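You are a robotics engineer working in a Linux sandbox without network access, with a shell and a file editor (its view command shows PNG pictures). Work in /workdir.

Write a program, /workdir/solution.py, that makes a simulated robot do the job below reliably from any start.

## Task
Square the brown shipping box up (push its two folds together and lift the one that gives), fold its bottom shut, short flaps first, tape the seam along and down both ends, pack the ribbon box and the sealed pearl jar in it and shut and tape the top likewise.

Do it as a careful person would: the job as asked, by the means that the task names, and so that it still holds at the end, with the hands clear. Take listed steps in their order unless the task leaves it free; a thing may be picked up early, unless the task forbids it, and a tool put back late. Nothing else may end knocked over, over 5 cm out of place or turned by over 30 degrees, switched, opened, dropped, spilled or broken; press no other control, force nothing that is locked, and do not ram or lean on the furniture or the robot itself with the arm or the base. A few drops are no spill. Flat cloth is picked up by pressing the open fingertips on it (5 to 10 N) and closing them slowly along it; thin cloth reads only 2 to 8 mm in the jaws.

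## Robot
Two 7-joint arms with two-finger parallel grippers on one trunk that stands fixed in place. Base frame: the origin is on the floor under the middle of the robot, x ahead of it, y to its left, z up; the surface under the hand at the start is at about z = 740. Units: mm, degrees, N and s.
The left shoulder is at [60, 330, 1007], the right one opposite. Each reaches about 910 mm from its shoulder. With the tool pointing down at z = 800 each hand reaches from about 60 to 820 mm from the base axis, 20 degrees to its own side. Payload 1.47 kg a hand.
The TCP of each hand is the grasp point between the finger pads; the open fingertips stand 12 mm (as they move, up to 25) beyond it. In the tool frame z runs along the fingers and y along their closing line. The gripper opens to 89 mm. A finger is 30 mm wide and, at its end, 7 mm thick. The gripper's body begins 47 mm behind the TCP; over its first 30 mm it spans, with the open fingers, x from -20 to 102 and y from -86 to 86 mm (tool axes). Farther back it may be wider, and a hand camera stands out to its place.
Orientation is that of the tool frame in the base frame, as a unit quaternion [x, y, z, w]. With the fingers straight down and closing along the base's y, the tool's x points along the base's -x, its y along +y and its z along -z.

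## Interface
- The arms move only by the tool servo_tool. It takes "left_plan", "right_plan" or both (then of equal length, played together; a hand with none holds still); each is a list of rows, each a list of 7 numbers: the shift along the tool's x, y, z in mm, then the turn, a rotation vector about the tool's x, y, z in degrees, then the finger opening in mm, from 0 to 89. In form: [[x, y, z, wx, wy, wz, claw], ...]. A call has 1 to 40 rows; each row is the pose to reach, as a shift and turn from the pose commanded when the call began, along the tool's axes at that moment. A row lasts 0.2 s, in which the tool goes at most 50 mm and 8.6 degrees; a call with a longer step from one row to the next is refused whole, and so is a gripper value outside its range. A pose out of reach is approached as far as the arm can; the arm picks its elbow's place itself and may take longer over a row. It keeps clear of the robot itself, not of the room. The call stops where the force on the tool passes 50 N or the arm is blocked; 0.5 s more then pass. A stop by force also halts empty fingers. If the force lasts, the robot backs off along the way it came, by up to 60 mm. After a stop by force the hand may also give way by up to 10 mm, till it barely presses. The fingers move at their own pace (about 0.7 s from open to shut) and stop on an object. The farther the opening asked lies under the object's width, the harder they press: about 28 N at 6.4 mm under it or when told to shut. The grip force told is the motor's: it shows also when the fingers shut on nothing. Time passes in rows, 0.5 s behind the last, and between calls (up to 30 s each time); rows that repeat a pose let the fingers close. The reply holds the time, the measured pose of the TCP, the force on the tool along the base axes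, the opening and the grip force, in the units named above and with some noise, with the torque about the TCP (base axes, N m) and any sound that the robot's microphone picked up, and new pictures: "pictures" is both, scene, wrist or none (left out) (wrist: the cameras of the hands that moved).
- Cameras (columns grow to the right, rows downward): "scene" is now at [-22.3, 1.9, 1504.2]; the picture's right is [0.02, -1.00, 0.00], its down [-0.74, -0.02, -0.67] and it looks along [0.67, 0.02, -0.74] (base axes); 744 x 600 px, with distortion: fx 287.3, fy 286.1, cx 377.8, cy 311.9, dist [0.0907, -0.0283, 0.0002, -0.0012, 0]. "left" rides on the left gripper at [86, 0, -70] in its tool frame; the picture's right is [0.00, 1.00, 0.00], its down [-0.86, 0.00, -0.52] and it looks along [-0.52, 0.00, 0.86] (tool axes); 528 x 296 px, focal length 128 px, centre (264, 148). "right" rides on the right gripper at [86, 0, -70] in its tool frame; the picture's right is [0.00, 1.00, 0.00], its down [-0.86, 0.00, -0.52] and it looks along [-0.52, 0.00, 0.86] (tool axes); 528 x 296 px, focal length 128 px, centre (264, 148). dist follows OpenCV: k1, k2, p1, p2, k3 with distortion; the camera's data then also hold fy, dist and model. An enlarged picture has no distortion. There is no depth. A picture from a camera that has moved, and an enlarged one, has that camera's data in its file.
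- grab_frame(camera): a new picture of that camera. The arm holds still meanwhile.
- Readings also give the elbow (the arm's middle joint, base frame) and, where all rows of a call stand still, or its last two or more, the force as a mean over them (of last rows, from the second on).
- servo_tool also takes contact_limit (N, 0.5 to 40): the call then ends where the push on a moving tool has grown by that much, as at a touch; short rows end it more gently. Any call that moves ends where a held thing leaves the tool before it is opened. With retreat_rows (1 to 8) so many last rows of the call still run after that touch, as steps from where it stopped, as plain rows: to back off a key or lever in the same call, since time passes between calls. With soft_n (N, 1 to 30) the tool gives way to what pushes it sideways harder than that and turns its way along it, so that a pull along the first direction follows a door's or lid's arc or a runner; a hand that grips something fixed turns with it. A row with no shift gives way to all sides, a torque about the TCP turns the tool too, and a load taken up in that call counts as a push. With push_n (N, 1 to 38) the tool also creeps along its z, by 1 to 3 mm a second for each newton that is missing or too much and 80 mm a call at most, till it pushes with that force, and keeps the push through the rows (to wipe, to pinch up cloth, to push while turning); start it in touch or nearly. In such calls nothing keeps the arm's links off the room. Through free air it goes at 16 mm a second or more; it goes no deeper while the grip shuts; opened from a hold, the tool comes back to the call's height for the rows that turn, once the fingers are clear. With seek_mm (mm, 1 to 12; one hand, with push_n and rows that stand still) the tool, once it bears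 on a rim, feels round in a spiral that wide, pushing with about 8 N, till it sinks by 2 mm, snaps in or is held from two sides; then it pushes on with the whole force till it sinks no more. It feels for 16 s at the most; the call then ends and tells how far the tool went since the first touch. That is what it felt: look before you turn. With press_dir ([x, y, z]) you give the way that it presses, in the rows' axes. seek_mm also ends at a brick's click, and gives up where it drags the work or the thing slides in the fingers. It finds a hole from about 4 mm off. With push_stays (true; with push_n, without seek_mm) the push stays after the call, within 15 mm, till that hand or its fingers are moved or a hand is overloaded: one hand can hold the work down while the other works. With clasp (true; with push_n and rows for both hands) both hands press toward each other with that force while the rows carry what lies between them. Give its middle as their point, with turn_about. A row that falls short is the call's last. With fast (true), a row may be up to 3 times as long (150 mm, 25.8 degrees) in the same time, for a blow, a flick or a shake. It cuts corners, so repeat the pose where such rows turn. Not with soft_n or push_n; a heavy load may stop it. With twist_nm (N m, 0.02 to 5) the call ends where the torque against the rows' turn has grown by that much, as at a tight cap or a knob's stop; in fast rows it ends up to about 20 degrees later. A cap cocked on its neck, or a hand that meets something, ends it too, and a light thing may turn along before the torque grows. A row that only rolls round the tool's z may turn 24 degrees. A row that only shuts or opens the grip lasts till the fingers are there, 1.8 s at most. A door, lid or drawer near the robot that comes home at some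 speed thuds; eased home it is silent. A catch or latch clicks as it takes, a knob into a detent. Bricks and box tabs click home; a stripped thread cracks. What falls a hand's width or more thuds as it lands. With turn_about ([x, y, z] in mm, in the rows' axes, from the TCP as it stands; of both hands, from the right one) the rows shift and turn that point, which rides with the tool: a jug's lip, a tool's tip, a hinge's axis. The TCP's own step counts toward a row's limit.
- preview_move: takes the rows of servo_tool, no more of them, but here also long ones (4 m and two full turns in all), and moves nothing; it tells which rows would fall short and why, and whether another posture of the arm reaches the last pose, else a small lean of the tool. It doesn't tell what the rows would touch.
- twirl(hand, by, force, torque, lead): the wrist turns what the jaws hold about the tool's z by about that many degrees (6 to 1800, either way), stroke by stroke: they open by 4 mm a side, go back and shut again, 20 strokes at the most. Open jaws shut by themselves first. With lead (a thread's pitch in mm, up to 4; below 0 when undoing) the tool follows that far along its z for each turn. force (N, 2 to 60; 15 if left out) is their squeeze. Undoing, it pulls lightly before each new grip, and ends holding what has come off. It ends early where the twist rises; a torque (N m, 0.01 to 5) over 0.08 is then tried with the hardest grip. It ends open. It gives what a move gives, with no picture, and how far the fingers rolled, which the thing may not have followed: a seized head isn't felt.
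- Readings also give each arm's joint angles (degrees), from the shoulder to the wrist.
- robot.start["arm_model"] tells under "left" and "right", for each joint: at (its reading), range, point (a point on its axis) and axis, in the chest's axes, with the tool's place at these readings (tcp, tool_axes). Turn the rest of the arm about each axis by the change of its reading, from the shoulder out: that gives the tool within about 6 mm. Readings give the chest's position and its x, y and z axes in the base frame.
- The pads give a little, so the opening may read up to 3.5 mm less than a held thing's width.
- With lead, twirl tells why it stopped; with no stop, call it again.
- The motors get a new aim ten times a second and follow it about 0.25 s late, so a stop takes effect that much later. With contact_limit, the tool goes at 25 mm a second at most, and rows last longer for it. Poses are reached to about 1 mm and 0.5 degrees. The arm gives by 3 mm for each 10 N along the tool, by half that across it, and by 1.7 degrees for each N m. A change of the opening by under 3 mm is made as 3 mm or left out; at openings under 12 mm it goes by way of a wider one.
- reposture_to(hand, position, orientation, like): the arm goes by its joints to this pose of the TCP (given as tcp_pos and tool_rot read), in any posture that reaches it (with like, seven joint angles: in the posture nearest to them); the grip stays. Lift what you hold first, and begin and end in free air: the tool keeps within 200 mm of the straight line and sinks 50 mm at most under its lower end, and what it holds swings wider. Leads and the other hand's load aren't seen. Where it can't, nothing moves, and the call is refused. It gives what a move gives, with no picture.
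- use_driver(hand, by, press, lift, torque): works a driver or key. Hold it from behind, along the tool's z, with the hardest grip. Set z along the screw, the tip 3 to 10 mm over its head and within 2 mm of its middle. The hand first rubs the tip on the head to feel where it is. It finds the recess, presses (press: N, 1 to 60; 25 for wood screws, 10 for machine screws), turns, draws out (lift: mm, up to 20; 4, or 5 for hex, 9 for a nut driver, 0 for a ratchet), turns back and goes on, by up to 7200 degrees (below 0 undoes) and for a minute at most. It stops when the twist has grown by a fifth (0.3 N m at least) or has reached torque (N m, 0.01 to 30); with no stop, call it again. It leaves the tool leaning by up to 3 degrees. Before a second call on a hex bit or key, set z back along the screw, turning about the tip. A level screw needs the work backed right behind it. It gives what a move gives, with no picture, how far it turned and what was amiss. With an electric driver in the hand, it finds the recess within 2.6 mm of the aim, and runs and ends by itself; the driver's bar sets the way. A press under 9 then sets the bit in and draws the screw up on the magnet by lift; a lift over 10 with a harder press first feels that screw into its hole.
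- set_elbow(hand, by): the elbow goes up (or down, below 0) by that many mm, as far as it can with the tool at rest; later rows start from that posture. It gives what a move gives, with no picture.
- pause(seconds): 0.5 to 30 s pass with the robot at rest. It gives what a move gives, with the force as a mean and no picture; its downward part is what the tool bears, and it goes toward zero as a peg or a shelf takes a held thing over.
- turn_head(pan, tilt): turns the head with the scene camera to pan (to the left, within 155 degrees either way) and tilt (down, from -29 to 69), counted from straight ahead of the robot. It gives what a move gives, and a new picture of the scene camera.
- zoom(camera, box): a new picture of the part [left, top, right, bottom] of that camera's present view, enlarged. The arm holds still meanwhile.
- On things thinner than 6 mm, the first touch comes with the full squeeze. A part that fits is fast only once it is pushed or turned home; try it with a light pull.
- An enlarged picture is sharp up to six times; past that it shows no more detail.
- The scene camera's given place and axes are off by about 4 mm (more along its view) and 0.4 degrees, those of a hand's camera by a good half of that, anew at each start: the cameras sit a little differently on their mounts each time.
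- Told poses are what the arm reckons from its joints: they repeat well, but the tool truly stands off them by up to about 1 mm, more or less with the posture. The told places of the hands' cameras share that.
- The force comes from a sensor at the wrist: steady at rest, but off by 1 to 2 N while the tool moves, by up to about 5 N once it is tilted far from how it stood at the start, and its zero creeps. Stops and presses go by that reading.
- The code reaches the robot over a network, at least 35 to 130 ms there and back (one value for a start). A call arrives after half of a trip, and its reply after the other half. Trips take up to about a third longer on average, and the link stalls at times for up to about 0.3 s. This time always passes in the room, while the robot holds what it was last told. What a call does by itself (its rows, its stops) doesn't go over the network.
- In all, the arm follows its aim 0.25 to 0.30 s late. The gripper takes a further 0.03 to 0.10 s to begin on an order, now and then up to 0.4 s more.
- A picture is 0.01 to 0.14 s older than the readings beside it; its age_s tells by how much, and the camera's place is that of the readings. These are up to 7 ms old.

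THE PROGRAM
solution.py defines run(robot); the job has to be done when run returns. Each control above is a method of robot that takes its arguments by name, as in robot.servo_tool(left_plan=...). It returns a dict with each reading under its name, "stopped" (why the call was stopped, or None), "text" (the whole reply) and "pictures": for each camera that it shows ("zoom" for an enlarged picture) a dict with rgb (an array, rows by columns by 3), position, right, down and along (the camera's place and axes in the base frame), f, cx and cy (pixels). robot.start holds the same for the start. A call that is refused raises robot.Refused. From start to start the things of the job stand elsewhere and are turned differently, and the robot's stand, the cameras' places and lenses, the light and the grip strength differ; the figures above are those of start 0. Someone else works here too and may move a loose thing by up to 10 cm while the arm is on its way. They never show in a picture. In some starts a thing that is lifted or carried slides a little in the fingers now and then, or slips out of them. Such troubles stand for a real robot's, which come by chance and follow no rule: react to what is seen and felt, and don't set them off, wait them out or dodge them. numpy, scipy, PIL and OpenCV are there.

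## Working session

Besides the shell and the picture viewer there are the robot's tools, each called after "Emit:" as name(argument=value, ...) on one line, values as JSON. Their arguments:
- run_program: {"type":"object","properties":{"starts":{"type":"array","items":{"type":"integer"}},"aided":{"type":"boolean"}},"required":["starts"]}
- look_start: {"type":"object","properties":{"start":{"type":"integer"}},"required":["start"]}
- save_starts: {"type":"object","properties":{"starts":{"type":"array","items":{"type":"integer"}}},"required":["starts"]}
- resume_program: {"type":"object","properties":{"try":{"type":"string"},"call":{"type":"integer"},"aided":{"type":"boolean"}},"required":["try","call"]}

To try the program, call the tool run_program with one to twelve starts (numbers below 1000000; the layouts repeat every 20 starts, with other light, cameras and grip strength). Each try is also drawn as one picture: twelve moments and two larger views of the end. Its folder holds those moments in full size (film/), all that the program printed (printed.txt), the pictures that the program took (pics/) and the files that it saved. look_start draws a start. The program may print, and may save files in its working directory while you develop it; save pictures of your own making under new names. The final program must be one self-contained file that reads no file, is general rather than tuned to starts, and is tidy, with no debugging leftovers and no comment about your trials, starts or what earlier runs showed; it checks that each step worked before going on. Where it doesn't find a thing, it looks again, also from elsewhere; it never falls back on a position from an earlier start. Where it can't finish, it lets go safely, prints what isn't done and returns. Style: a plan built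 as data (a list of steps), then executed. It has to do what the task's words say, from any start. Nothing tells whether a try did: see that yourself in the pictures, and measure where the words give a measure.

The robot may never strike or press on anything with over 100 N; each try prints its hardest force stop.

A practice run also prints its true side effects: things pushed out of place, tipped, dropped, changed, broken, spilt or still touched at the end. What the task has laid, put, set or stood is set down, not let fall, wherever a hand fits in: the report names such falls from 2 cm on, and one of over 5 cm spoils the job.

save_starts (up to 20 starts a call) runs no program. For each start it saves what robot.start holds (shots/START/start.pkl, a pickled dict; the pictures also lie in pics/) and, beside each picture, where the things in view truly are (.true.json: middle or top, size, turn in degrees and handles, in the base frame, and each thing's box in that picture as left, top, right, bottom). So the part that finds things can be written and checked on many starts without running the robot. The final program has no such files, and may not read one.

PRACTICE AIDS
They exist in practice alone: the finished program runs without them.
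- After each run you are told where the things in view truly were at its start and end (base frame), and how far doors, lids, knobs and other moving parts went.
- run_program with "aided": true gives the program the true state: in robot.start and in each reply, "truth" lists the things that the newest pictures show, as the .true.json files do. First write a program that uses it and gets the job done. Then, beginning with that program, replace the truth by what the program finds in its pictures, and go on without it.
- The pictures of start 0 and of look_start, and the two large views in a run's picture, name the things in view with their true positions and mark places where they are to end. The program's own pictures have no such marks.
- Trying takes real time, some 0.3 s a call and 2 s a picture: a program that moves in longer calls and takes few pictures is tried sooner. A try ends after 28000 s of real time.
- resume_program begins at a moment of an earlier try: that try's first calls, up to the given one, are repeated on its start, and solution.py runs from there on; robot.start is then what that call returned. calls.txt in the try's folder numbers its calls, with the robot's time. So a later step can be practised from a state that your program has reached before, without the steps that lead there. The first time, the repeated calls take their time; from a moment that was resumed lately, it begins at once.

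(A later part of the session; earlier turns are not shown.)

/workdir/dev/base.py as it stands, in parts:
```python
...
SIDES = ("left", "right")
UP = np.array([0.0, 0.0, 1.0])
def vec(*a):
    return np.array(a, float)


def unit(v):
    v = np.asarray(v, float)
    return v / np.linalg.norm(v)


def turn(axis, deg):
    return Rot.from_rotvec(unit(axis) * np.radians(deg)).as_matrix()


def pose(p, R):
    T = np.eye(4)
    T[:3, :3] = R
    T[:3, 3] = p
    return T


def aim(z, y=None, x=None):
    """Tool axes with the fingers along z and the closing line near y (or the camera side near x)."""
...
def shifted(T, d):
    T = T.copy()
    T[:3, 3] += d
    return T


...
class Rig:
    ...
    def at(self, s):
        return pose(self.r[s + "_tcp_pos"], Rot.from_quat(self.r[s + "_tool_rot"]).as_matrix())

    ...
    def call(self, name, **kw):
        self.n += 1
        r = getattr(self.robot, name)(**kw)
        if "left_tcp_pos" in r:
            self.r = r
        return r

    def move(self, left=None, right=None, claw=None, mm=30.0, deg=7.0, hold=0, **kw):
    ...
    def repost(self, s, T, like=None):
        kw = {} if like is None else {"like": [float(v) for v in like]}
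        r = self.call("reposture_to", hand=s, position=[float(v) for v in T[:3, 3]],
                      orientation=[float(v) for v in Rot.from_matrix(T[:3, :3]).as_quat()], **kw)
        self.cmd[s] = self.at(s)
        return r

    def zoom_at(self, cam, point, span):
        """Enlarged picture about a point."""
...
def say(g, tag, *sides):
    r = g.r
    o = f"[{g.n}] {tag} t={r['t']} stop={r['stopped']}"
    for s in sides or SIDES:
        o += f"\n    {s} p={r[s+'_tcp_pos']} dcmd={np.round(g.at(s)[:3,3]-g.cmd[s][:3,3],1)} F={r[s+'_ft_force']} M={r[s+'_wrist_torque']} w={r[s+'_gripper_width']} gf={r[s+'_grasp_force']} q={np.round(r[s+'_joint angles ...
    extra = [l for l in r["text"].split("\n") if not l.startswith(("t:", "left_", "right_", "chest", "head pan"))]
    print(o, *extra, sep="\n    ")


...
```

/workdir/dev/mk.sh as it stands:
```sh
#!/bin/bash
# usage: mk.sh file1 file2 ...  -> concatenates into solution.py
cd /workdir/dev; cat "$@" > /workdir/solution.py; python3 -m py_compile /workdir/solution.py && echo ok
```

View /workdir/pics/m.png

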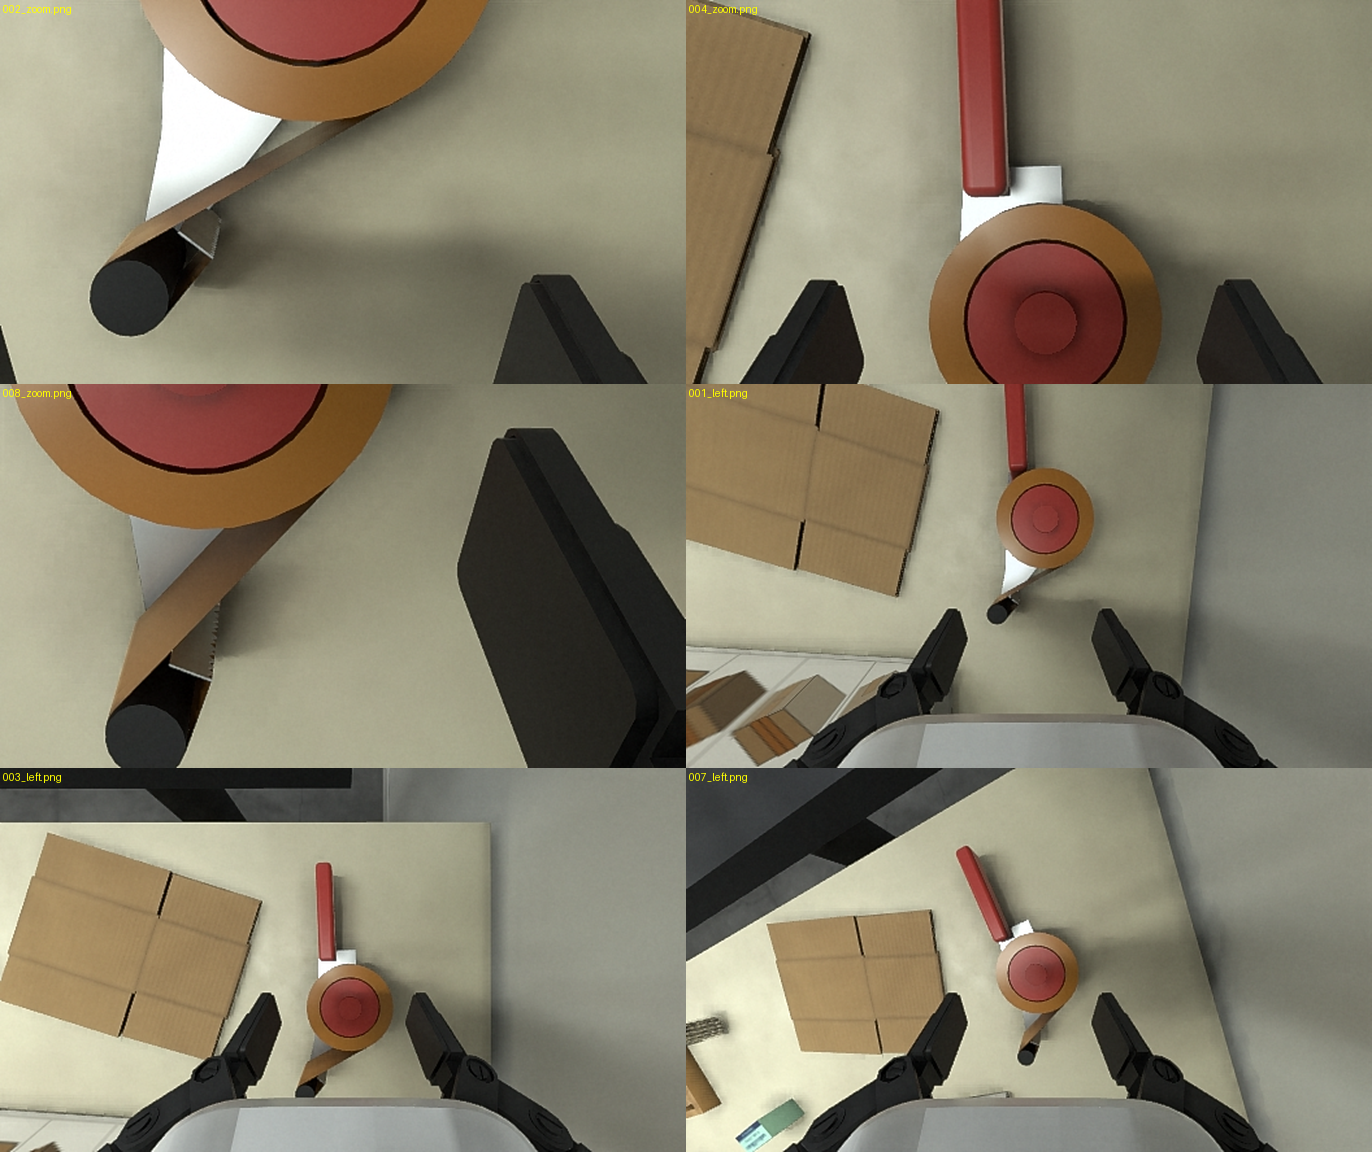

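```bash
cd /workdir; cat > dev/viz.py <<'E'
import json, numpy as np, cv2
from PIL import Image
def load(path):
    c=json.load(open(path.replace('.png','.json')))
    c={k:(np.array(v,float) if isinstance(v,list) else v) for k,v in c.items()}
    c['rgb']=np.array(Image.open(path).convert('RGB'))
    return c
def proj(c,P):
    d=np.asarray(P,float)-c['position']
    z=d@c['along']; x=d@c['right']/z; y=d@c['down']/z
    if 'dist' in c:
        k1,k2,p1,p2,k3=c['dist'][:5]; r=x*x+y*y; g=1+k1*r+k2*r*r+k3*r**3
        x,y=x*g+2*p1*x*y+p2*(r+2*x*x), y*g+p1*(r+2*y*y)+2*p2*x*y
    return np.stack([c['cx']+c['f']*x, c['cy']+c.get('fy',c['f'])*y],-1)
def ray(c,u,v):
    x=(u-c['cx'])/c['f']; y=(v-c['cy'])/c.get('fy',c['f'])
    return c['along']+x*c['right']+y*c['down']
def hit(c,u,v,z):
    d=ray(c,u,v); return c['position']+d*(z-c['position'][2])/d[2]
def tri(obs):
    A=np.zeros((3,3));b=np.zeros(3)
    for c,u,v in obs:
        d=ray(c,u,v); d/=np.linalg.norm(d); M=np.eye(3)-np.outer(d,d); A+=M; b+=M@c['position']
    return np.linalg.solve(A,b)
def ortho(c,o,ex,ey,xr,yr,s,grid=10):
    X,Y=np.meshgrid(np.arange(xr[0],xr[1],1/s),np.arange(yr[1],yr[0],-1/s))
    uv=proj(c,np.asarray(o,float)+X[...,None]*np.asarray(ex,float)+Y[...,None]*np.asarray(ey,float)).astype(np.float32)
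    im=cv2.remap(c['rgb'],uv[...,0],uv[...,1],cv2.INTER_CUBIC)
    if grid:
        ov=im.copy()
        for x in range(int(np.ceil(xr[0]/grid))*grid,int(xr[1]),grid):
            u=int((x-xr[0])*s); cv2.line(ov,(u,0),(u,im.shape[0]),(0,255,255),1)
        for y in range(int(np.ceil(yr[0]/grid))*grid,int(yr[1]),grid):
            v=int((yr[1]-y)*s); cv2.line(ov,(0,v),(im.shape[1],v),(0,255,255),1)
        im=cv2.addWeighted(im,.8,ov,.2,0)
        for x in range(int(np.ceil(xr[0]/grid/2))*grid*2,int(xr[1]),grid*2): cv2.putText(im,str(x),(int((x-xr[0])*s)-10,10),0,.33,(255,255,0),1)
        for y in range(int(np.ceil(yr[0]/grid/2))*grid*2,int(yr[1]),grid*2): cv2.putText(im,str(y),(0,int((yr[1]-y)*s)+3),0,.33,(255,255,0),1)
    return im
E
cd dev; python3 - <<'E'
from viz import *
P='/workdir/runs/003_start0/pics/'
a,b,c=[load(P+n) for n in('002_zoom.png','004_zoom.png','008_zoom.png')]
s=load('/workdir/runs/002_start0/pics/002_zoom.png')
k=1/1.3
print('roller top',tri([(a,130*k,298*k),(c,145*k,(741-384)*k),(s,461,76)]))
print('blade tip',tri([(a,213*k,258*k),(c,211*k,(679-384)*k),(s,415,91)]))
print('blade root',tri([(a,178*k,232*k),(c,170*k,(666-384)*k)]))
print('hub',tri([(b,(1045-686)*k,323*k),(s,306,208)]))
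print('handle front top',tri([(b,(986-686)*k,190*k),(s,334,313)]))
l=load(P+'003_left.png')
print('handle end top',tri([(l,324*k,(866-768)*k),(s,260,527)]))
ims=[ortho(l,(0,0,784),(1,0,0),(0,1,0),(350,690),(390,520),3),ortho(b,(0,0,784),(1,0,0),(0,1,0),(350,690),(390,520),3),ortho(a,(0,0,795),(1,0,0),(0,1,0),(350,690),(390,520),3)]
Image.fromarray(np.vstack(ims)).save('/workdir/pics/m.png')
E
```

```text
roller top [671.36082671 399.01697353 793.5807888 ]
blade tip [659.06493215 424.61974068 792.22517408]
blade root [646.43189435 417.20447425 798.35814099]
hub [562.75370897 455.07626032 798.3278998 ]
handle front top [502.00251431 425.44358382 783.36567414]
handle end top [376.07653932 420.53452103 780.80592902]
```

View /workdir/pics/m.png

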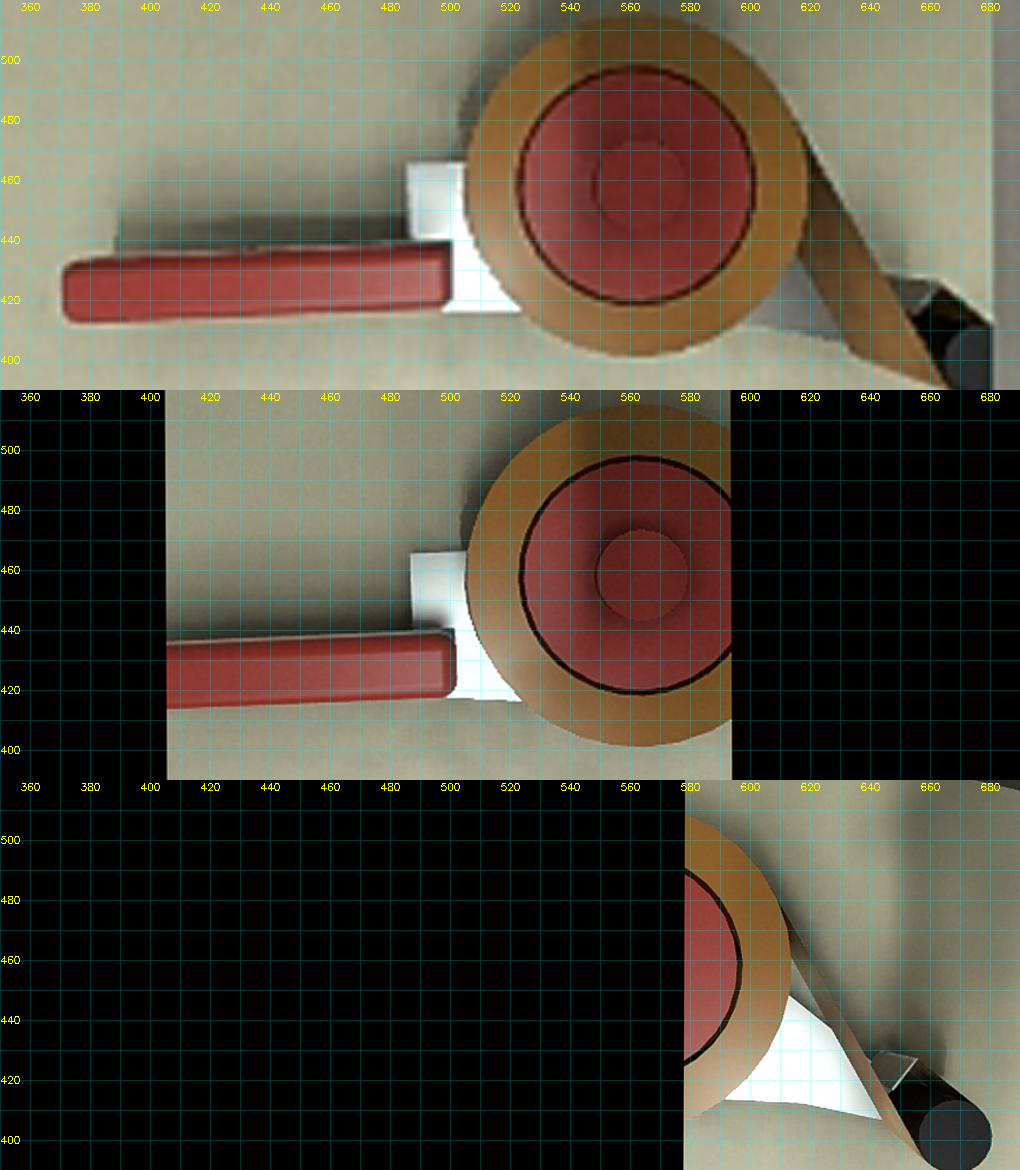

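```bash
cd /workdir/dev; cat > kin.py <<'E'


class Arm:
    """Kinematics of one arm, in the base frame."""

    def __init__(self, start, side):
        m = start["arm_model"][side]
        axes = np.array(start["chest axes"], float).T
        origin = np.array(start["chest position"], float)
        self.at = np.array(m["at"], float)
        self.lo, self.hi = np.array(m["range"], float).T
        self.point = np.array(m["point"], float) @ axes.T + origin
        self.axis = np.array([unit(axes @ a) for a in m["axis"]])
        self.tool = pose(axes @ m["tcp"] + origin, axes @ Rot.from_matrix(np.array(m["tool_axes"], float).T).as_matrix())
        self.skew = np.array([np.cross(np.eye(3), a) for a in self.axis])

    def chain(self, q):
        """The tool's pose, and each joint's point and axis."""
        a = np.radians(q - self.at)[:, None, None]
        turns = np.eye(3) + np.sin(a) * self.skew + (1 - np.cos(a)) * self.skew @ self.skew
        R, t = np.eye(3), np.zeros(3)
        points, axes = np.empty((7, 3)), np.empty((7, 3))
        for i in range(7):
            points[i], axes[i] = R @ self.point[i] + t, R @ self.axis[i]
            R = R @ turns[i]
            t = points[i] - R @ self.point[i]
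        return pose(t, R) @ self.tool, points, axes

    def margin(self, q):
        return float(np.minimum(q - self.lo, self.hi - q).min())

    def solve(self, T, q, steps=40):
        """Joint angles near q that reach T, or None."""
        q = np.array(q, float)
        for _ in range(steps):
            F, points, axes = self.chain(q)
            err = np.r_[(T[:3, 3] - F[:3, 3]) / 300, Rot.from_matrix(T[:3, :3] @ F[:3, :3].T).as_rotvec()]
            if np.abs(err).max() < 2e-3:
                return q
            J = np.vstack([np.cross(axes, F[:3, 3] - points).T / 300, axes.T])
            dq = np.degrees(J.T @ np.linalg.solve(J @ J.T + 1e-3 * np.eye(6), err))
            q = np.clip(q + dq * min(1, 20 / np.abs(dq).max()), self.lo, self.hi)
        return None
E
cat > off.py <<'E'
import pickle,numpy as np
np.set_printoptions(precision=1,suppress=True,linewidth=160)
exec(open('/workdir/dev/base.py').read()); exec(open('/workdir/dev/kin.py').read())
S0=pickle.load(open('/workdir/shots/0/start.pkl','rb'))
ARM={s:Arm(S0,s) for s in SIDES}
E
python3 - <<'E'
exec(open('off.py').read())
for s in SIDES:
    T,p,a=ARM[s].chain(np.zeros(7)); print(T,p,a,sep='\n')
for k in range(20):
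    d=pickle.load(open(f'/workdir/shots/{k}/start.pkl','rb'))
    print(k,*[ (np.round(d[s+'_joint angles']).astype(int), np.round(ARM[s].chain(np.array(d[s+'_joint angles']))[0][:3,3]-d[s+'_tcp_pos'],1)) for s in SIDES],d['left_tool_rot'])
E
```

```text
[[  -1.     0.     0.   -40.9]
 [  -0.    -1.     0.   330. ]
 [   0.     0.     1.  1889.1]
 [   0.     0.     0.     1. ]]
[[  60.   330.  1006.8]
 [  60.   330.  1006.8]
 [  60.   330.  1299.8]
 [ 112.5  330.  1299.8]
 [  35.   330.  1642.3]
 [  35.   330.  1642.3]
 [ -41.   330.  1739.3]]
[[ 0.  0. -1.]
 [-0.  1.  0.]
 [-0.  0. -1.]
 [-0.  1.  0.]
 [-0. -0. -1.]
 [-0.  1. -0.]
 [-0. -0. -1.]]
[[  -1.     0.     0.   -40.9]
 [  -0.    -1.     0.  -330. ]
 [   0.     0.     1.  1889. ]
 [   0.     0.     0.     1. ]]
[[  60.2 -330.  1006.8]
 [  60.2 -330.  1006.8]
 [  60.2 -330.  1299.8]
 [ 112.7 -329.9 1299.8]
 [  35.1 -330.  1642.3]
 [  35.1 -330.  1642.3]
 [ -40.9 -330.  1739.2]]
[[ 0.  0.  1.]
 [-0.  1.  0.]
 [-0.  0.  1.]
 [-0.  1. -0.]
 [-0. -0.  1.]
 [-0.  1.  0.]
 [ 0.  0.  1.]]
0 (array([ 103,  -41,  -81,  108,  -41,   82, -148]), array([-0. , -0.1, -0.5])) (array([-10,   8, -30,  98,   4,  75, 139]), array([ 0.2,  0.3, -0.7])) [-0.001, 1.0, 0.001, 0.0]
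1 (array([  39,  -16,  -14,  117,   -4,   78, -153]), array([ 0.1, -0.3, -0.4])) (array([  84,  -26,  -49,  116,  -20,   82, -139]), array([ 0.1, -0.3, -0.5])) [0.0, 1.0, 0.0, 0.0]
2 (array([  41,   -9,  -12,  114,   -2,   75, -151]), array([-0.2,  0.4, -0.6])) (array([  68,  -29,  -51,  125,  -23,   76, -153]), array([ 0.3, -0.1, -0.1])) [0.0, 1.0, 0.0, 0.0]
3 (array([  84,  -41,  -46,  120,  -28,   92, -135]), array([ 0.1, -0.2, -0.4])) (array([  26,   -4,    5,  108,    0,   76, -149]), array([-0.3,  0.2, -0.7])) [-0.001, 1.0, 0.0, 0.001]
4 (array([  64,  -45,  -35,  125,  -24,   93, -144]), array([ 0.2,  0.3, -0.2])) (array([ -6,   9, -29, 102,   5,  70, 144]), array([0.6, 0.2, 0.2])) [0.0, 1.0, 0.0, 0.0]
5 (array([  35,  -30,  -17,  128,   -8,   81, -159]), array([-0.1,  0.1, -1. ])) (array([-32,   8,  -4, 104,   0,  68, 144]), array([-0.2, -0.2, -0.4])) [0.002, 1.0, -0.001, 0.0]
6 (array([  37,  -10,    3,  107,    0,   83, -140]), array([-0. , -0.4, -0.1])) (array([  73,  -44,  -42,  128,  -28,   88, -139]), array([ 0.5, -0.5, -0.1])) [-0.001, 1.0, 0.0, 0.0]
7 (array([  88,  -30,  -64,  120,  -28,   77, -145]), array([ 0.1,  0.4, -0. ])) (array([-24,   8, -13,  97,   2,  76, 142]), array([ 0.7,  0.8, -0.6])) [0.0, 1.0, 0.0, 0.002]
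8 (array([-60, -20,  52, 120,  17,  74, 166]), array([ 0.3, -0. , -0.6])) (array([  26,   -3,    5,  108,    0,   75, -149]), array([ 0.2, -0.4, -0. ])) [-0.001, 1.0, 0.001, 0.0]
9 (array([  38,  -18,  -14,  116,   -4,   82, -155]), array([-0.3, -0.1, -0.7])) (array([-49, -16,  11, 116,   3,  80, 141]), array([ 0.4, -0.1, -0.2])) [0.0, 1.0, 0.0, 0.0]
10 (array([  52,  -36,  -28,  124,  -16,   88, -152]), array([-0.4,  0.1, -0.5])) (array([  83,  -20,  -52,  124,  -16,   70, -141]), array([ 0.1, -0.1, -0. ])) [-0.001, 1.0, 0.0, -0.001]
11 (array([  38,  -18,  -16,  128,   -5,   70, -155]), array([-0.2,  0.7, -0.6])) (array([  83,  -18,  -50,  116,  -14,   76, -142]), array([-0. , -0.3, -0.3])) [-0.001, 1.0, 0.0, 0.0]
12 (array([  61,  -24,  -22,  118,   -9,   85, -139]), array([ 0.2,  0.1, -0. ])) (array([  77,  -37,  -45,  124,  -25,   85, -139]), array([ 0.4, -0.6, -0.4])) [0.0, 1.0, 0.0, 0.0]
13 (array([  34,  -16,  -23,  122,   -7,   73, -166]), array([-0.3,  0.5, -0.3])) (array([  22,    2,    8,   96,    0,   82, -150]), array([0.4, 0.7, 0.2])) [0.0, 1.0, 0.0, 0.0]
14 (array([  33,  -11,  -24,  123,   -5,   68, -168]), array([ 0.2,  0.9, -0.3])) (array([  53,  -10,  -23,  117,   -4,   71, -149]), array([0.5, 0.3, 0.4])) [0.0, 1.0, 0.0, 0.0]
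15 (array([  41,   -7,  -12,  113,   -2,   74, -150]), array([-0.1, -0.5, -0.2])) (array([  77,  -38,  -44,  122,  -25,   88, -139]), array([0.2, 0.2, 0.2])) [-0.001, 1.0, 0.0, 0.0]
16 (array([  64,  -39,  -35,  123,  -21,   91, -146]), array([-0.3, -0.2, -0.6])) (array([  43,   -9,  -14,  111,   -2,   77, -150]), array([-0.1,  0.5, -0.1])) [0.001, 1.0, 0.002, 0.0]
17 (array([  43,  -16,   -6,  115,   -2,   81, -142]), array([ 0.4,  0.5, -0.7])) (array([  73,  -46,  -40,  124,  -27,   94, -139]), array([0.3, 0.2, 0.3])) [-0.001, 1.0, 0.0, 0.0]
18 (array([-36, -16, -18, 123,  -5,  73, 129]), array([ 0. ,  0.1, -0.5])) (array([  36,  -10,    4,  109,    1,   81, -141]), array([ 0.1,  0.1, -0.2])) [0.0, 1.0, -0.002, -0.001]
19 (array([-58, -25,  45, 126,  18,  73, 158]), array([-0.2,  0.4, -0.1])) (array([  37,   -8,    4,  106,    1,   82, -139]), array([-0. ,  0.1,  0.3])) [0.0, 1.0, 0.0, 0.0]
```

```bash
cd /workdir/dev; cat >> base.py <<'E'


def go(g, s, T, seed):
    q = g.arms[s].solve(T, seed, 100)
    print("go", s, None if q is None else np.round(q).astype(int))
    return g.repost(s, T, like=q)
E
cat > e2.py <<'E'

def run(robot):
    g = Rig(robot); g.scene = robot.start["pictures"]["scene"]
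    g.arms = {s: Arm(robot.start, s) for s in SIDES}
    c = g.scene
    P = vec(480,60,1000)
    along = unit(P - c["position"])
    z = unit(np.cross(along, vec(0,0,1)))
    for name, T in (("y", pose(P, aim(z, y=np.cross(along, z)))), ("x", pose(P, aim(z, y=along)))):
        if name=="y":
            if T[2,0] < 0 : T = T @ pose(vec(0,0,0), turn(UP,180))
        if T[2,0] < 0 : T = T @ pose(vec(0,0,0), turn(UP,180))
        go(g, "left", T, vec(0,-10,0,110,40,90,0))
        for w in (89, 0):
            g.move(claw={"left": w}); say(g, name, "left")
            print("T", json.dumps(g.at("left").round(4).tolist()))
            g.zoom_at("scene", P - 80*z, 260)
    for w in (0, 45, 89):
        T = pose(vec(330,-150,790), aim(-UP, x=vec(1,0,0)))
        if w == 0: go(g, "right", shifted(T, vec(0,0,100)), vec(20,-10,0,110,0,80,0))
        g.move(right=T, claw={"right": w}, hold=3)
        g.move(right=shifted(T, vec(0,0,-50)), mm=2, contact_limit=4); say(g, f"touch {w}", "right")
        g.move(right=T)
E
./mk.sh base.py kin.py e2.py
```

```text
ok
```

Emit:
run_program(starts=[0])

```text
start 0: the program ran to its end; ended at 33 s after 20 calls; force stops 0; side effects: none; picture: runs/004_start0/film.png
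truly, at the start (base frame, mm): ribbon box middle [693.0, -241.0, 764.0], turned -74.0 degrees; brown shipping box inside top [450.0, 205.0, 813.0], turned -107.0 degrees; sealed pearl jar middle [437.0, -292.0, 771.0], turned 25.0 degrees; red tape gun middle [521.0, 445.0, 769.0], turned 2.0 degrees; brown shipping box left wall middle [511.0, 218.0, 748.0], turned to 2.0 degrees (shut 90.0, open 0.0); upper foot middle [500.0, -615.0, 753.0], turned -2.0 degrees; swift spindle middle [465.0, -517.0, 790.0], turned 90.0 degrees; brown shipping box left bottom flap middle [423.0, 245.0, 748.0], turned to 0.0 degrees (shut 90.0, open 0.0); brown shipping box left top flap middle [599.0, 190.0, 748.0], turned to 0.0 degrees (shut 90.0, open 0.0); bearing ring middle [525.0, -517.0, 768.0], turned 90.0 degrees; yarn peg middle [445.0, -465.0, 789.0], turned 90.0 degrees; yarn peg middle [495.0, -465.0, 789.0], turned 90.0 degrees; brown shipping box front bottom flap middle [410.0, 218.0, 742.0], turned to 0.0 degrees (shut 90.0, open 0.0); brown shipping box front top flap middle [594.0, 160.0, 742.0], turned to 0.0 degrees (shut 90.0, open 0.0); yarn peg middle [545.0, -465.0, 789.0], turned 90.0 degrees; bearing ring middle [585.0, -517.0, 768.0], turned 90.0 degrees
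truly, at the end (base frame, mm): ribbon box middle [693.0, -241.0, 764.0], turned -74.0 degrees; brown shipping box inside top [450.0, 205.0, 813.0], turned -107.0 degrees; sealed pearl jar middle [437.0, -292.0, 771.0], turned 25.0 degrees; brown shipping box right bottom flap middle [363.0, 54.0, 744.0], turned to -0.0 degrees (shut 90.0, open 0.0); brown shipping box right wall middle [451.0, 27.0, 744.0], turned to 2.0 degrees (shut 90.0, open 0.0); brown shipping box back bottom flap middle [368.0, 84.0, 751.0], turned to 0.0 degrees (shut 90.0, open 0.0); brown shipping box back wall middle [460.0, 56.0, 751.0], turned to 178.0 degrees (shut 90.0, open 0.0); brown shipping box back top flap middle [552.0, 27.0, 751.0], turned to 0.0 degrees (shut 90.0, open 0.0); brown shipping box left wall middle [511.0, 218.0, 748.0], turned to 2.0 degrees (shut 90.0, open 0.0); brown shipping box front top flap middle [594.0, 160.0, 742.0], turned to 0.0 degrees (shut 90.0, open 0.0); brown shipping box left top flap middle [599.0, 190.0, 748.0], turned to 0.0 degrees (shut 90.0, open 0.0); brown shipping box front bottom flap middle [410.0, 218.0, 742.0], turned to 0.0 degrees (shut 90.0, open 0.0); brown shipping box left bottom flap middle [423.0, 245.0, 748.0], turned to 0.0 degrees (shut 90.0, open 0.0); peg block middle [520.0, -492.0, 752.0], turned -90.0 degrees; leaflet middle [839.0, 103.0, 873.0], turned -94.0 degrees; yarn peg middle [595.0, -465.0, 789.0], turned 90.0 degrees
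truly, parts that move: brown shipping box left wall turns from 90 (shut) to 0 (open) degrees: 2 at the start, 2 to 2 on the way, 2 at the end; brown shipping box left bottom flap turns from 90 (shut) to 0 (open) degrees: 0 at the start, 0 to 0 on the way, 0 at the end; brown shipping box left top flap turns from 90 (shut) to 0 (open) degrees: 0 at the start, 0 to 0 on the way, 0 at the end; brown shipping box front bottom flap turns from 90 (shut) to 0 (open) degrees: 0 at the start, 0 to 0 on the way, 0 at the end; brown shipping box front top flap turns from 90 (shut) to 0 (open) degrees: 0 at the start, 0 to 0 on the way, 0 at the end; brown shipping box back wall turns from 90 (shut) to 0 (open) degrees: 178 at the start, 178 to 178 on the way, 178 at the end; brown shipping box right wall turns from 90 (shut) to 0 (open) degrees: 2 at the start, 2 to 2 on the way, 2 at the end; brown shipping box back top flap turns from 90 (shut) to 0 (open) degrees: 0 at the start, 0 to 0 on the way, 0 at the end
3], [0.0, 0.0, 0.0, 1.0]]
go left [ 11   6  -6 138 100  84 -99]
[7] x t=8.7 stop=None
    left p=[480.4, 59.9, 1000.0] dcmd=[-0.2 -0.7  0.2] F=[1.2, -0.6, 0.0] M=[0.01, 0.0, -0.16] w=88.8 gf=0.1 q=[ 11   6  -6 138 100  84 -99]
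    left joints allow a turn about the tool's z of: [70.0, -270.0]
T [[0.7024, -0.7021, 0.1165, 480.4], [0.0819, -0.0828, -0.9932, 59.9], [0.707, 0.7072, -0.0007, 1000.0], [0.0, 0.0, 0.0, 1.0]]
[9] x t=10.2 stop=None
    left p=[480.4, 59.9, 1000.1] dcmd=[-0.2 -0.7  0.3] F=[1.2, -0.7, 0.0] M=[0.01, -0.01, -0.16] w=0.0 gf=22.9 q=[ 11   6  -6 138 100  84 -99]
    left joints allow a turn about the tool's z of: [70.0, -270.0]
T [[0.7024, -0.7021, 0.1165, 480.4], [0.0819, -0.0828, -0.9932, 59.9], [0.707, 0.7072, -0.0007, 1000.1], [0.0, 0.0, 0.0, 1.0]]
go right [ 24 -23  10 153   5  50  30]
[13] touch 0 t=18.7 stop=stopped in row 15 (right hand): the force on the tool changed by as much as was asked; the commanded pose now lies on the row's line, as far along as the tool got
    right p=[329.8, -150.8, 764.4] dcmd=[0. 0. 0.] F=[0.3, -0.1, 0.7] M=[0.0, 0.0, 0.0] w=0.0 gf=22.2 q=[ 22  -1  12 159   1  22  33]
    right joints allow a turn about the tool's z of: [140.0, -200.0]
    stopped in row 15 (right hand): the force on the tool changed by as much as was asked; the commanded pose now lies on the row's line, as far along as the tool got
[16] touch 45 t=24.9 stop=stopped in row 15 (right hand): the force on the tool changed by as much as was asked; the commanded pose now lies on the row's line, as far along as the tool got
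    right p=[330.3, -150.0, 764.0] dcmd=[0. 0. 0.] F=[0.3, -0.3, 1.1] M=[0.01, 0.03, 0.0] w=44.9 gf=0.0 q=[ 22   0  12 159   0  22  34]
    right joints allow a turn about the tool's z of: [140.0, -210.0]
    stopped in row 15 (right hand): the force on the tool changed by as much as was asked; the commanded pose now lies on the row's line, as far along as the tool got
[19] touch 89 t=32.2 stop=stopped in row 21 (right hand): the force on the tool changed by as much as was asked; the commanded pose now lies on the row's line, as far along as the tool got
    right p=[330.1, -149.9, 752.4] dcmd=[0. 0. 0.] F=[0.4, 0.0, 0.8] M=[-0.01, 0.03, 0.0] w=88.8 gf=0.0 q=[ 21   2  12 159  -1  19  34]
    right joints allow a turn about the tool's z of: [140.0, -210.0]
    stopped in row 21 (right hand): the force on the tool changed by as much as was asked; the commanded pose now lies on the row's line, as far along as the tool got
```

```bash
cd /workdir/dev; python3 - <<'E'
from viz import *
import glob
R='/workdir/runs/004_start0/'
Ts=[np.array(json.loads(l[2:])) for l in open(R+'printed.txt') if l.startswith('T ')]
fs=sorted(glob.glob(R+'pics/*zoom.png'))
ims=[]
for k,(T,f) in enumerate(zip(Ts,fs)):
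    ims.append(ortho(load(f),T[:3,3],T[:3,2],T[:3,1 if k<2 else 0],(-220,40),(-110,120),2.2))
Image.fromarray(np.vstack([np.hstack(ims[:2]),np.hstack(ims[2:])])).save('/workdir/pics/m.png')
E
```

```text
(no output)
```

View /workdir/pics/m.png

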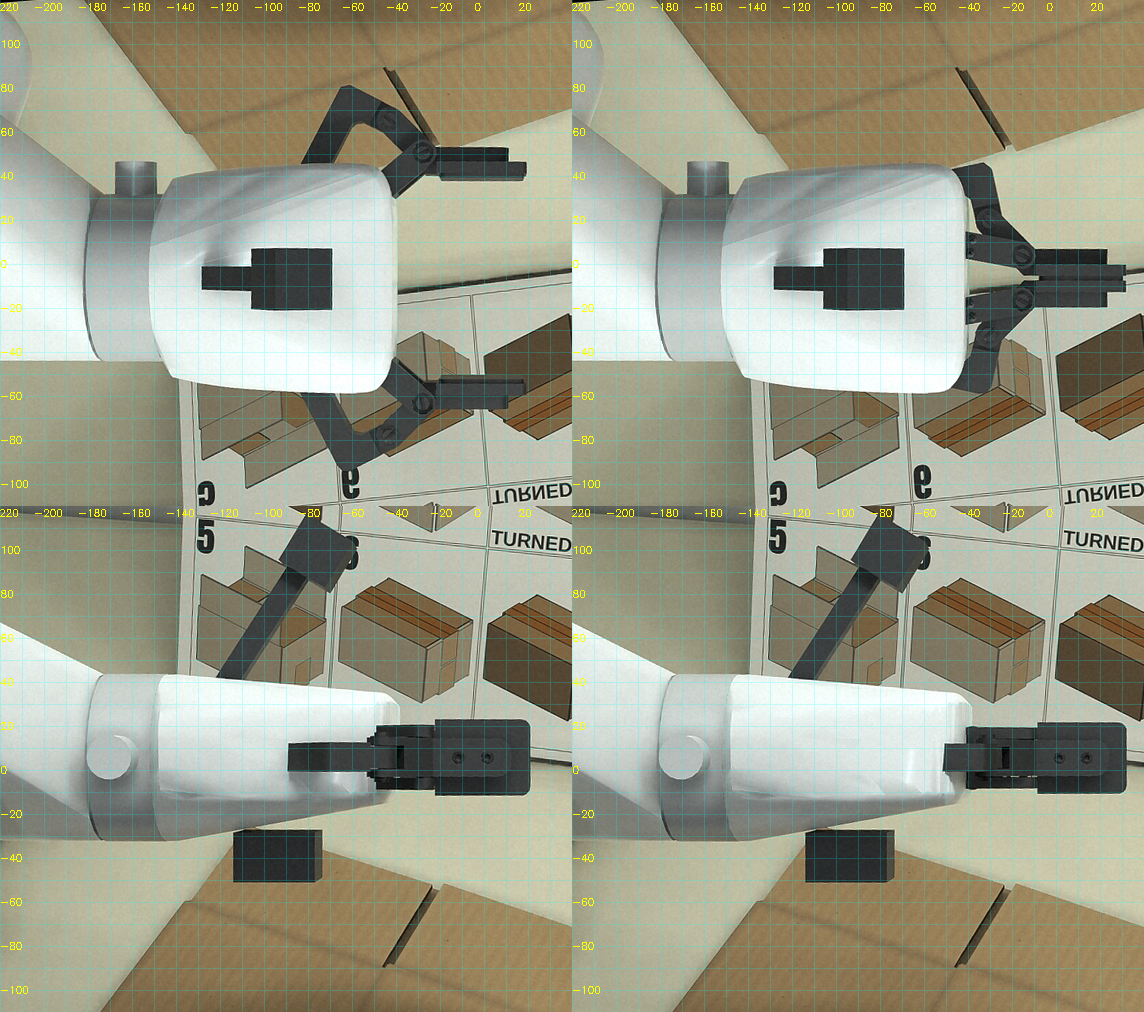

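```bash
cd /workdir/dev; python3 - <<'E'
import re
s=open('base.py').read()
s=s.replace('''    extra = [l for l in r["text"].split("\\n") if not l.startswith(("t:", "left_", "right_", "chest", "head pan"))]''','''    extra = [l[:150] for l in r["text"].split("\\n") if not l.startswith(("t:", "left_", "right_", "chest", "head pan", "stopped")) and "joints allow" not in l]''')
s=s.replace('''stop={r['stopped']}"''','''stop={r['stopped'] and r['stopped'][:70]}"''')
s+='''

def angles(r):
    o = {}
    for t in r.get("truth") or []:
        if "shipping" in t["name"] and "now" in t:
            o["".join(w[0] for w in t["name"].split()[3:])] = t["now"]
        if t["name"].endswith("inside"):
            o["in"] = (t["top"], t["yaw"])
    print("    truth", o)


def thing(r, name):
    return next((t for t in r["truth"] if t["name"] == name), None)


def tipped(R, point, local):
    return pose(np.asarray(point, float) - R @ np.asarray(local, float), R)


def setup(robot):
    g = Rig(robot)
    g.scene = robot.start["pictures"].get("scene")
    if "arm_model" in robot.start:
        g.arms = {s: Arm(robot.start, s) for s in SIDES}
    else:
        import pickle
        g.arms = {s: Arm(pickle.load(open("/workdir/shots/0/start.pkl", "rb")), s) for s in SIDES}
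    return g


def peek(g, point, span=450):
    r = g.call("grab_frame", camera="scene")
    g.scene = r["pictures"]["scene"]
    angles(r)
    g.zoom_at("scene", point, span)
    return r
'''
open('base.py','w').write(s)
E
cat > e3.py <<'E'

def run(robot):
    g = setup(robot)
    t = thing(robot.start, "brown shipping box inside")
    a = np.radians(t["yaw"]); u = vec(np.cos(a), np.sin(a), 0); v = np.cross(UP, u)
    O = vec(*t["top"][:2], 740) + 55 * v
    A, B = O - 100 * u, O + 100 * u
    def L(tilt, back=0, h=0):
        R = aim(-UP * np.cos(np.radians(tilt)) + u * np.sin(np.radians(tilt)), x=-u)
        return tipped(R, A - u * (3 + back) + UP * (1.5 + h + 28 * np.sin(np.radians(tilt))), (-15, 0, 22.5))
    Rr = aim(-UP * np.cos(np.radians(30)) - u * np.sin(np.radians(30)), x=v)
    sg = np.sign(Rr[:, 1] @ u)
    def Rt(p): return tipped(Rr, p, (0, sg * 44.5, 12.4))
    go(g, "left", L(0, 10, 120), vec(20, -10, 0, 110, 0, 80, 0))
    go(g, "right", Rt(B + 160 * u + UP * 120), vec(20, -10, 0, 110, 0, 80, 0))
    g.move(left=L(0, 10, 30), right=Rt(B + 160 * u + UP * 35), claw={"left": 60}, hold=2)
    g.move(left=[L(0, 10, 0), L(0)], right=Rt(B + 160 * u + UP * 5), mm=8); say(g, "down")
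    g.move(right=Rt(B + 120 * u + UP * 5), mm=2, contact_limit=8); say(g, "squeeze")
    peek(g, O + 70 * u)
    p = (g.at("right") @ vec(0, sg * 44.5, 12.4, 1))[:3]
    r0 = (p - B) @ u; print("r0", r0)
    def arc(th, r): return Rt(B + r * np.cos(np.radians(th)) * u + UP * (5 + r * np.sin(np.radians(th))))
    for th0, th1 in ((0, 6), (6, 15), (15, 40), (40, 70), (70, 88)):
        ths = np.linspace(th0, th1, 8)[1:]
        g.move(right=[arc(th, r0 - 1 - 12 * min(th, 60) / 60) for th in ths], left=L(10 if th1 > 60 else 0), hold=2); say(g, f"arc {th1}")
        peek(g, O + 70 * u)
    g.move(right=shifted(g.cmd["right"], 80 * u + 30 * UP), mm=6, hold=3); say(g, "back")
    peek(g, O + 70 * u)
    g.call("pause", seconds=10)
    peek(g, O + 70 * u)
E
./mk.sh base.py kin.py e3.py
```

```text
ok
```

Emit:
run_program(starts=[0], aided=true)

```text
start 0: the program ran to its end; ended at 43 s after 28 calls; force stops 1, the hardest at 54 N; side effects: order carton left is still touched; picture: runs/005_start0/film.png
truly, at the start (base frame, mm): ribbon box middle [693.0, -241.0, 764.0], turned -74.0 degrees; brown shipping box inside top [450.0, 205.0, 813.0], turned -107.0 degrees; sealed pearl jar middle [437.0, -292.0, 771.0], turned 25.0 degrees; red tape gun middle [521.0, 445.0, 769.0], turned 2.0 degrees; brown shipping box left wall middle [511.0, 218.0, 748.0], turned to 2.0 degrees (shut 90.0, open 0.0); upper foot middle [500.0, -615.0, 753.0], turned -2.0 degrees; swift spindle middle [465.0, -517.0, 790.0], turned 90.0 degrees; brown shipping box left bottom flap middle [423.0, 245.0, 748.0], turned to 0.0 degrees (shut 90.0, open 0.0); brown shipping box left top flap middle [599.0, 190.0, 748.0], turned to 0.0 degrees (shut 90.0, open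 0.0); bearing ring middle [525.0, -517.0, 768.0], turned 90.0 degrees; yarn peg middle [445.0, -465.0, 789.0], turned 90.0 degrees; yarn peg middle [495.0, -465.0, 789.0], turned 90.0 degrees; brown shipping box front bottom flap middle [410.0, 218.0, 742.0], turned to 0.0 degrees (shut 90.0, open 0.0); brown shipping box front top flap middle [594.0, 160.0, 742.0], turned to 0.0 degrees (shut 90.0, open 0.0); yarn peg middle [545.0, -465.0, 789.0], turned 90.0 degrees; bearing ring middle [585.0, -517.0, 768.0], turned 90.0 degrees
truly, at the end (base frame, mm): brown shipping box middle [507.0, 218.0, 742.0], turned -109.0 degrees; ribbon box middle [693.0, -241.0, 764.0], turned -74.0 degrees; brown shipping box inside top [456.0, 235.0, 813.0], turned -109.0 degrees; sealed pearl jar middle [437.0, -292.0, 771.0], turned 25.0 degrees; brown shipping box left wall middle [517.0, 246.0, 748.0], turned to 2.0 degrees (shut 90.0, open 0.0); brown shipping box left top flap middle [605.0, 216.0, 748.0], turned to 0.2 degrees (shut 90.0, open 0.0); brown shipping box left bottom flap middle [430.0, 276.0, 748.0], turned to 0.1 degrees (shut 90.0, open 0.0); brown shipping box front top flap middle [598.0, 186.0, 742.0], turned to 0.0 degrees (shut 90.0, open 0.0); brown shipping box front bottom flap middle [416.0, 249.0, 742.0], turned to 0.0 degrees (shut 90.0, open 0.0); red tape gun middle [521.0, 445.0, 769.0], turned 2.0 degrees; brown shipping box back wall middle [462.0, 85.0, 751.0], turned to 178.0 degrees (shut 90.0, open 0.0); brown shipping box right wall middle [452.0, 57.0, 744.0], turned to 2.0 degrees (shut 90.0, open 0.0); brown shipping box right top flap middle [539.0, 27.0, 744.0], turned to -0.1 degrees (shut 90.0, open 0.0); brown shipping box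 back top flap middle [553.0, 54.0, 750.0], turned to 0.5 degrees (shut 90.0, open 0.0); brown shipping box right bottom flap middle [365.0, 87.0, 744.0], turned to -0.0 degrees (shut 90.0, open 0.0); brown shipping box back bottom flap middle [371.0, 117.0, 750.0], turned to 0.1 degrees (shut 90.0, open 0.0)
truly, parts that move: brown shipping box left wall turns from 90 (shut) to 0 (open) degrees: 2 at the start, 2 to 2.1 on the way, 2 at the end; brown shipping box left bottom flap turns from 90 (shut) to 0 (open) degrees: 0 at the start, 0 to 0.1 on the way, 0.1 at the end; brown shipping box left top flap turns from 90 (shut) to 0 (open) degrees: 0 at the start, 0 to 0.2 on the way, 0.2 at the end; brown shipping box front bottom flap turns from 90 (shut) to 0 (open) degrees: 0 at the start, 0 to 0 on the way, 0 at the end; brown shipping box front top flap turns from 90 (shut) to 0 (open) degrees: 0 at the start, 0 to 0 on the way, 0 at the end; brown shipping box back wall turns from 90 (shut) to 0 (open) degrees: 178 at the start, 178 to 178 on the way, 178 at the end; brown shipping box right wall turns from 90 (shut) to 0 (open) degrees: 2 at the start, 2 to 2 on the way, 2 at the end; brown shipping box right top flap turns from 90 (shut) to 0 (open) degrees: -0 at the start, -0.1 to -0 on the way, -0.1 at the end
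tf': -0.0, 'rbf': -0.0, 'btf': 0.0, 'bbf': 0.0, 'ltf': 0.0, 'lbf': 0.0, 'ftf': 0.0, 'fbf': -0.0}
[14] arc 40 t=23.3 stop=None
    left p=[539.8, 319.0, 764.8] dcmd=[0. 0. 0.] F=[5.4, 20.0, -3.4] M=[0.41, -0.33, -0.32] w=60.0 gf=0.2 q=[  8  21  -7 127   2  31  74]
    right p=[453.0, 20.6, 857.0] dcmd=[ -1.8 -12.1  -1.3] F=[-5.9, -21.5, 4.5] M=[-0.66, 0.22, 0.2] w=89.2 gf=1.0 q=[ 36  10   5 132  48  19  15]
    truth {'in': ([460.0, 243.0, 835.0], -107.0), 'rw': 2.0, 'bw': 178.0, 'lw': 2.0, 'rtf': -0.0, 'rbf': -0.0, 'ltf': 0.0, 'lbf': 0.0, 'btf': 0.0, 'bbf': 0.0, 'ftf': 0.0, 'fbf': -0.0}
[17] arc 70 t=25.1 stop=stopped in row 6 (right hand): the force on the tool passed its limit 
    left p=[542.2, 327.3, 764.0] dcmd=[0. 0. 0.] F=[0.4, 1.5, -0.4] M=[-0.09, 0.01, -0.01] w=60.0 gf=0.1 q=[  0  23  -2 123  14  37  62]
    right p=[462.0, 30.4, 875.6] dcmd=[0. 0. 0.] F=[0.3, 0.3, -0.7] M=[-0.01, 0.03, 0.01] w=88.8 gf=0.0 q=[ 38  10   1 128  35  25  27]
    stops so far: 1, the hardest at 54 N
    truth {'in': ([464.0, 252.0, 840.0], -106.0), 'rw': 2.0, 'bw': 178.0, 'lw': 2.0, 'rtf': -0.0, 'rbf': -0.0, 'ltf': 0.0, 'btf': 0.0, 'lbf': 0.0, 'bbf': 0.0, 'ftf': 0.0, 'fbf': -0.0}
[20] arc 88 t=28.1 stop=None
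    left p=[546.9, 320.5, 778.7] dcmd=[0. 0. 0.] F=[6.5, 23.0, 12.7] M=[0.16, -0.14, 0.21] w=61.6 gf=5.6 q=[ -1  22  -1 123  16  38  60]
    right p=[485.8, 102.6, 909.3] dcmd=[0. 0. 0.] F=[-11.7, -32.9, 18.1] M=[-0.52, 0.41, 0.35] w=90.4 gf=2.3 q=[ 42  16   2 116  33  25  34]
    stops so far: 1, the hardest at 54 N
    truth {'in': ([481.0, 296.0, 855.0], -107.0), 'rw': 2.0, 'bw': 178.0, 'lw': 2.1, 'rtf': -0.1, 'btf': 0.1, 'rbf': 0.0, 'ltf': 0.1, 'lbf': -0.0, 'bbf': -0.0, 'ftf': -0.0, 'fbf': 0.0}
[23] back t=32.1 stop=stopped in row 16 (left hand): the held thing left the tool; the comma
    left p=[539.2, 301.0, 769.9] dcmd=[ -7.7 -19.5  -8.8] F=[0.8, 0.0, 1.6] M=[0.06, 0.03, -0.01] w=58.9 gf=0.0 q=[  0  22   0 123  16  38  60]
    right p=[460.0, 40.5, 930.1] dcmd=[0. 0. 0.] F=[0.3, -0.2, -0.2] M=[0.06, 0.02, 0.02] w=88.8 gf=0.0 q=[ 38   4   3 128  38  26  26]
    stops so far: 1, the hardest at 54 N
    truth {'in': ([456.0, 235.0, 813.0], -109.0), 'lw': 2.0, 'ltf': 0.2, 'lbf': 0.1, 'ftf': 0.0, 'fbf': 0.0, 'bw': 178.0, 'rw': 2.0, 'rtf': -0.1, 'btf': 0.5, 'rbf': -0.0, 'bbf': 0.1}
    truth {'in': ([456.0, 235.0, 813.0], -109.0), 'lw': 2.0, 'ltf': 0.2, 'lbf': 0.1, 'ftf': 0.0, 'fbf': 0.0, 'bw': 178.0, 'rw': 2.0, 'rtf': -0.1, 'btf': 0.5, 'rbf': -0.0, 'bbf': 0.1}
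```

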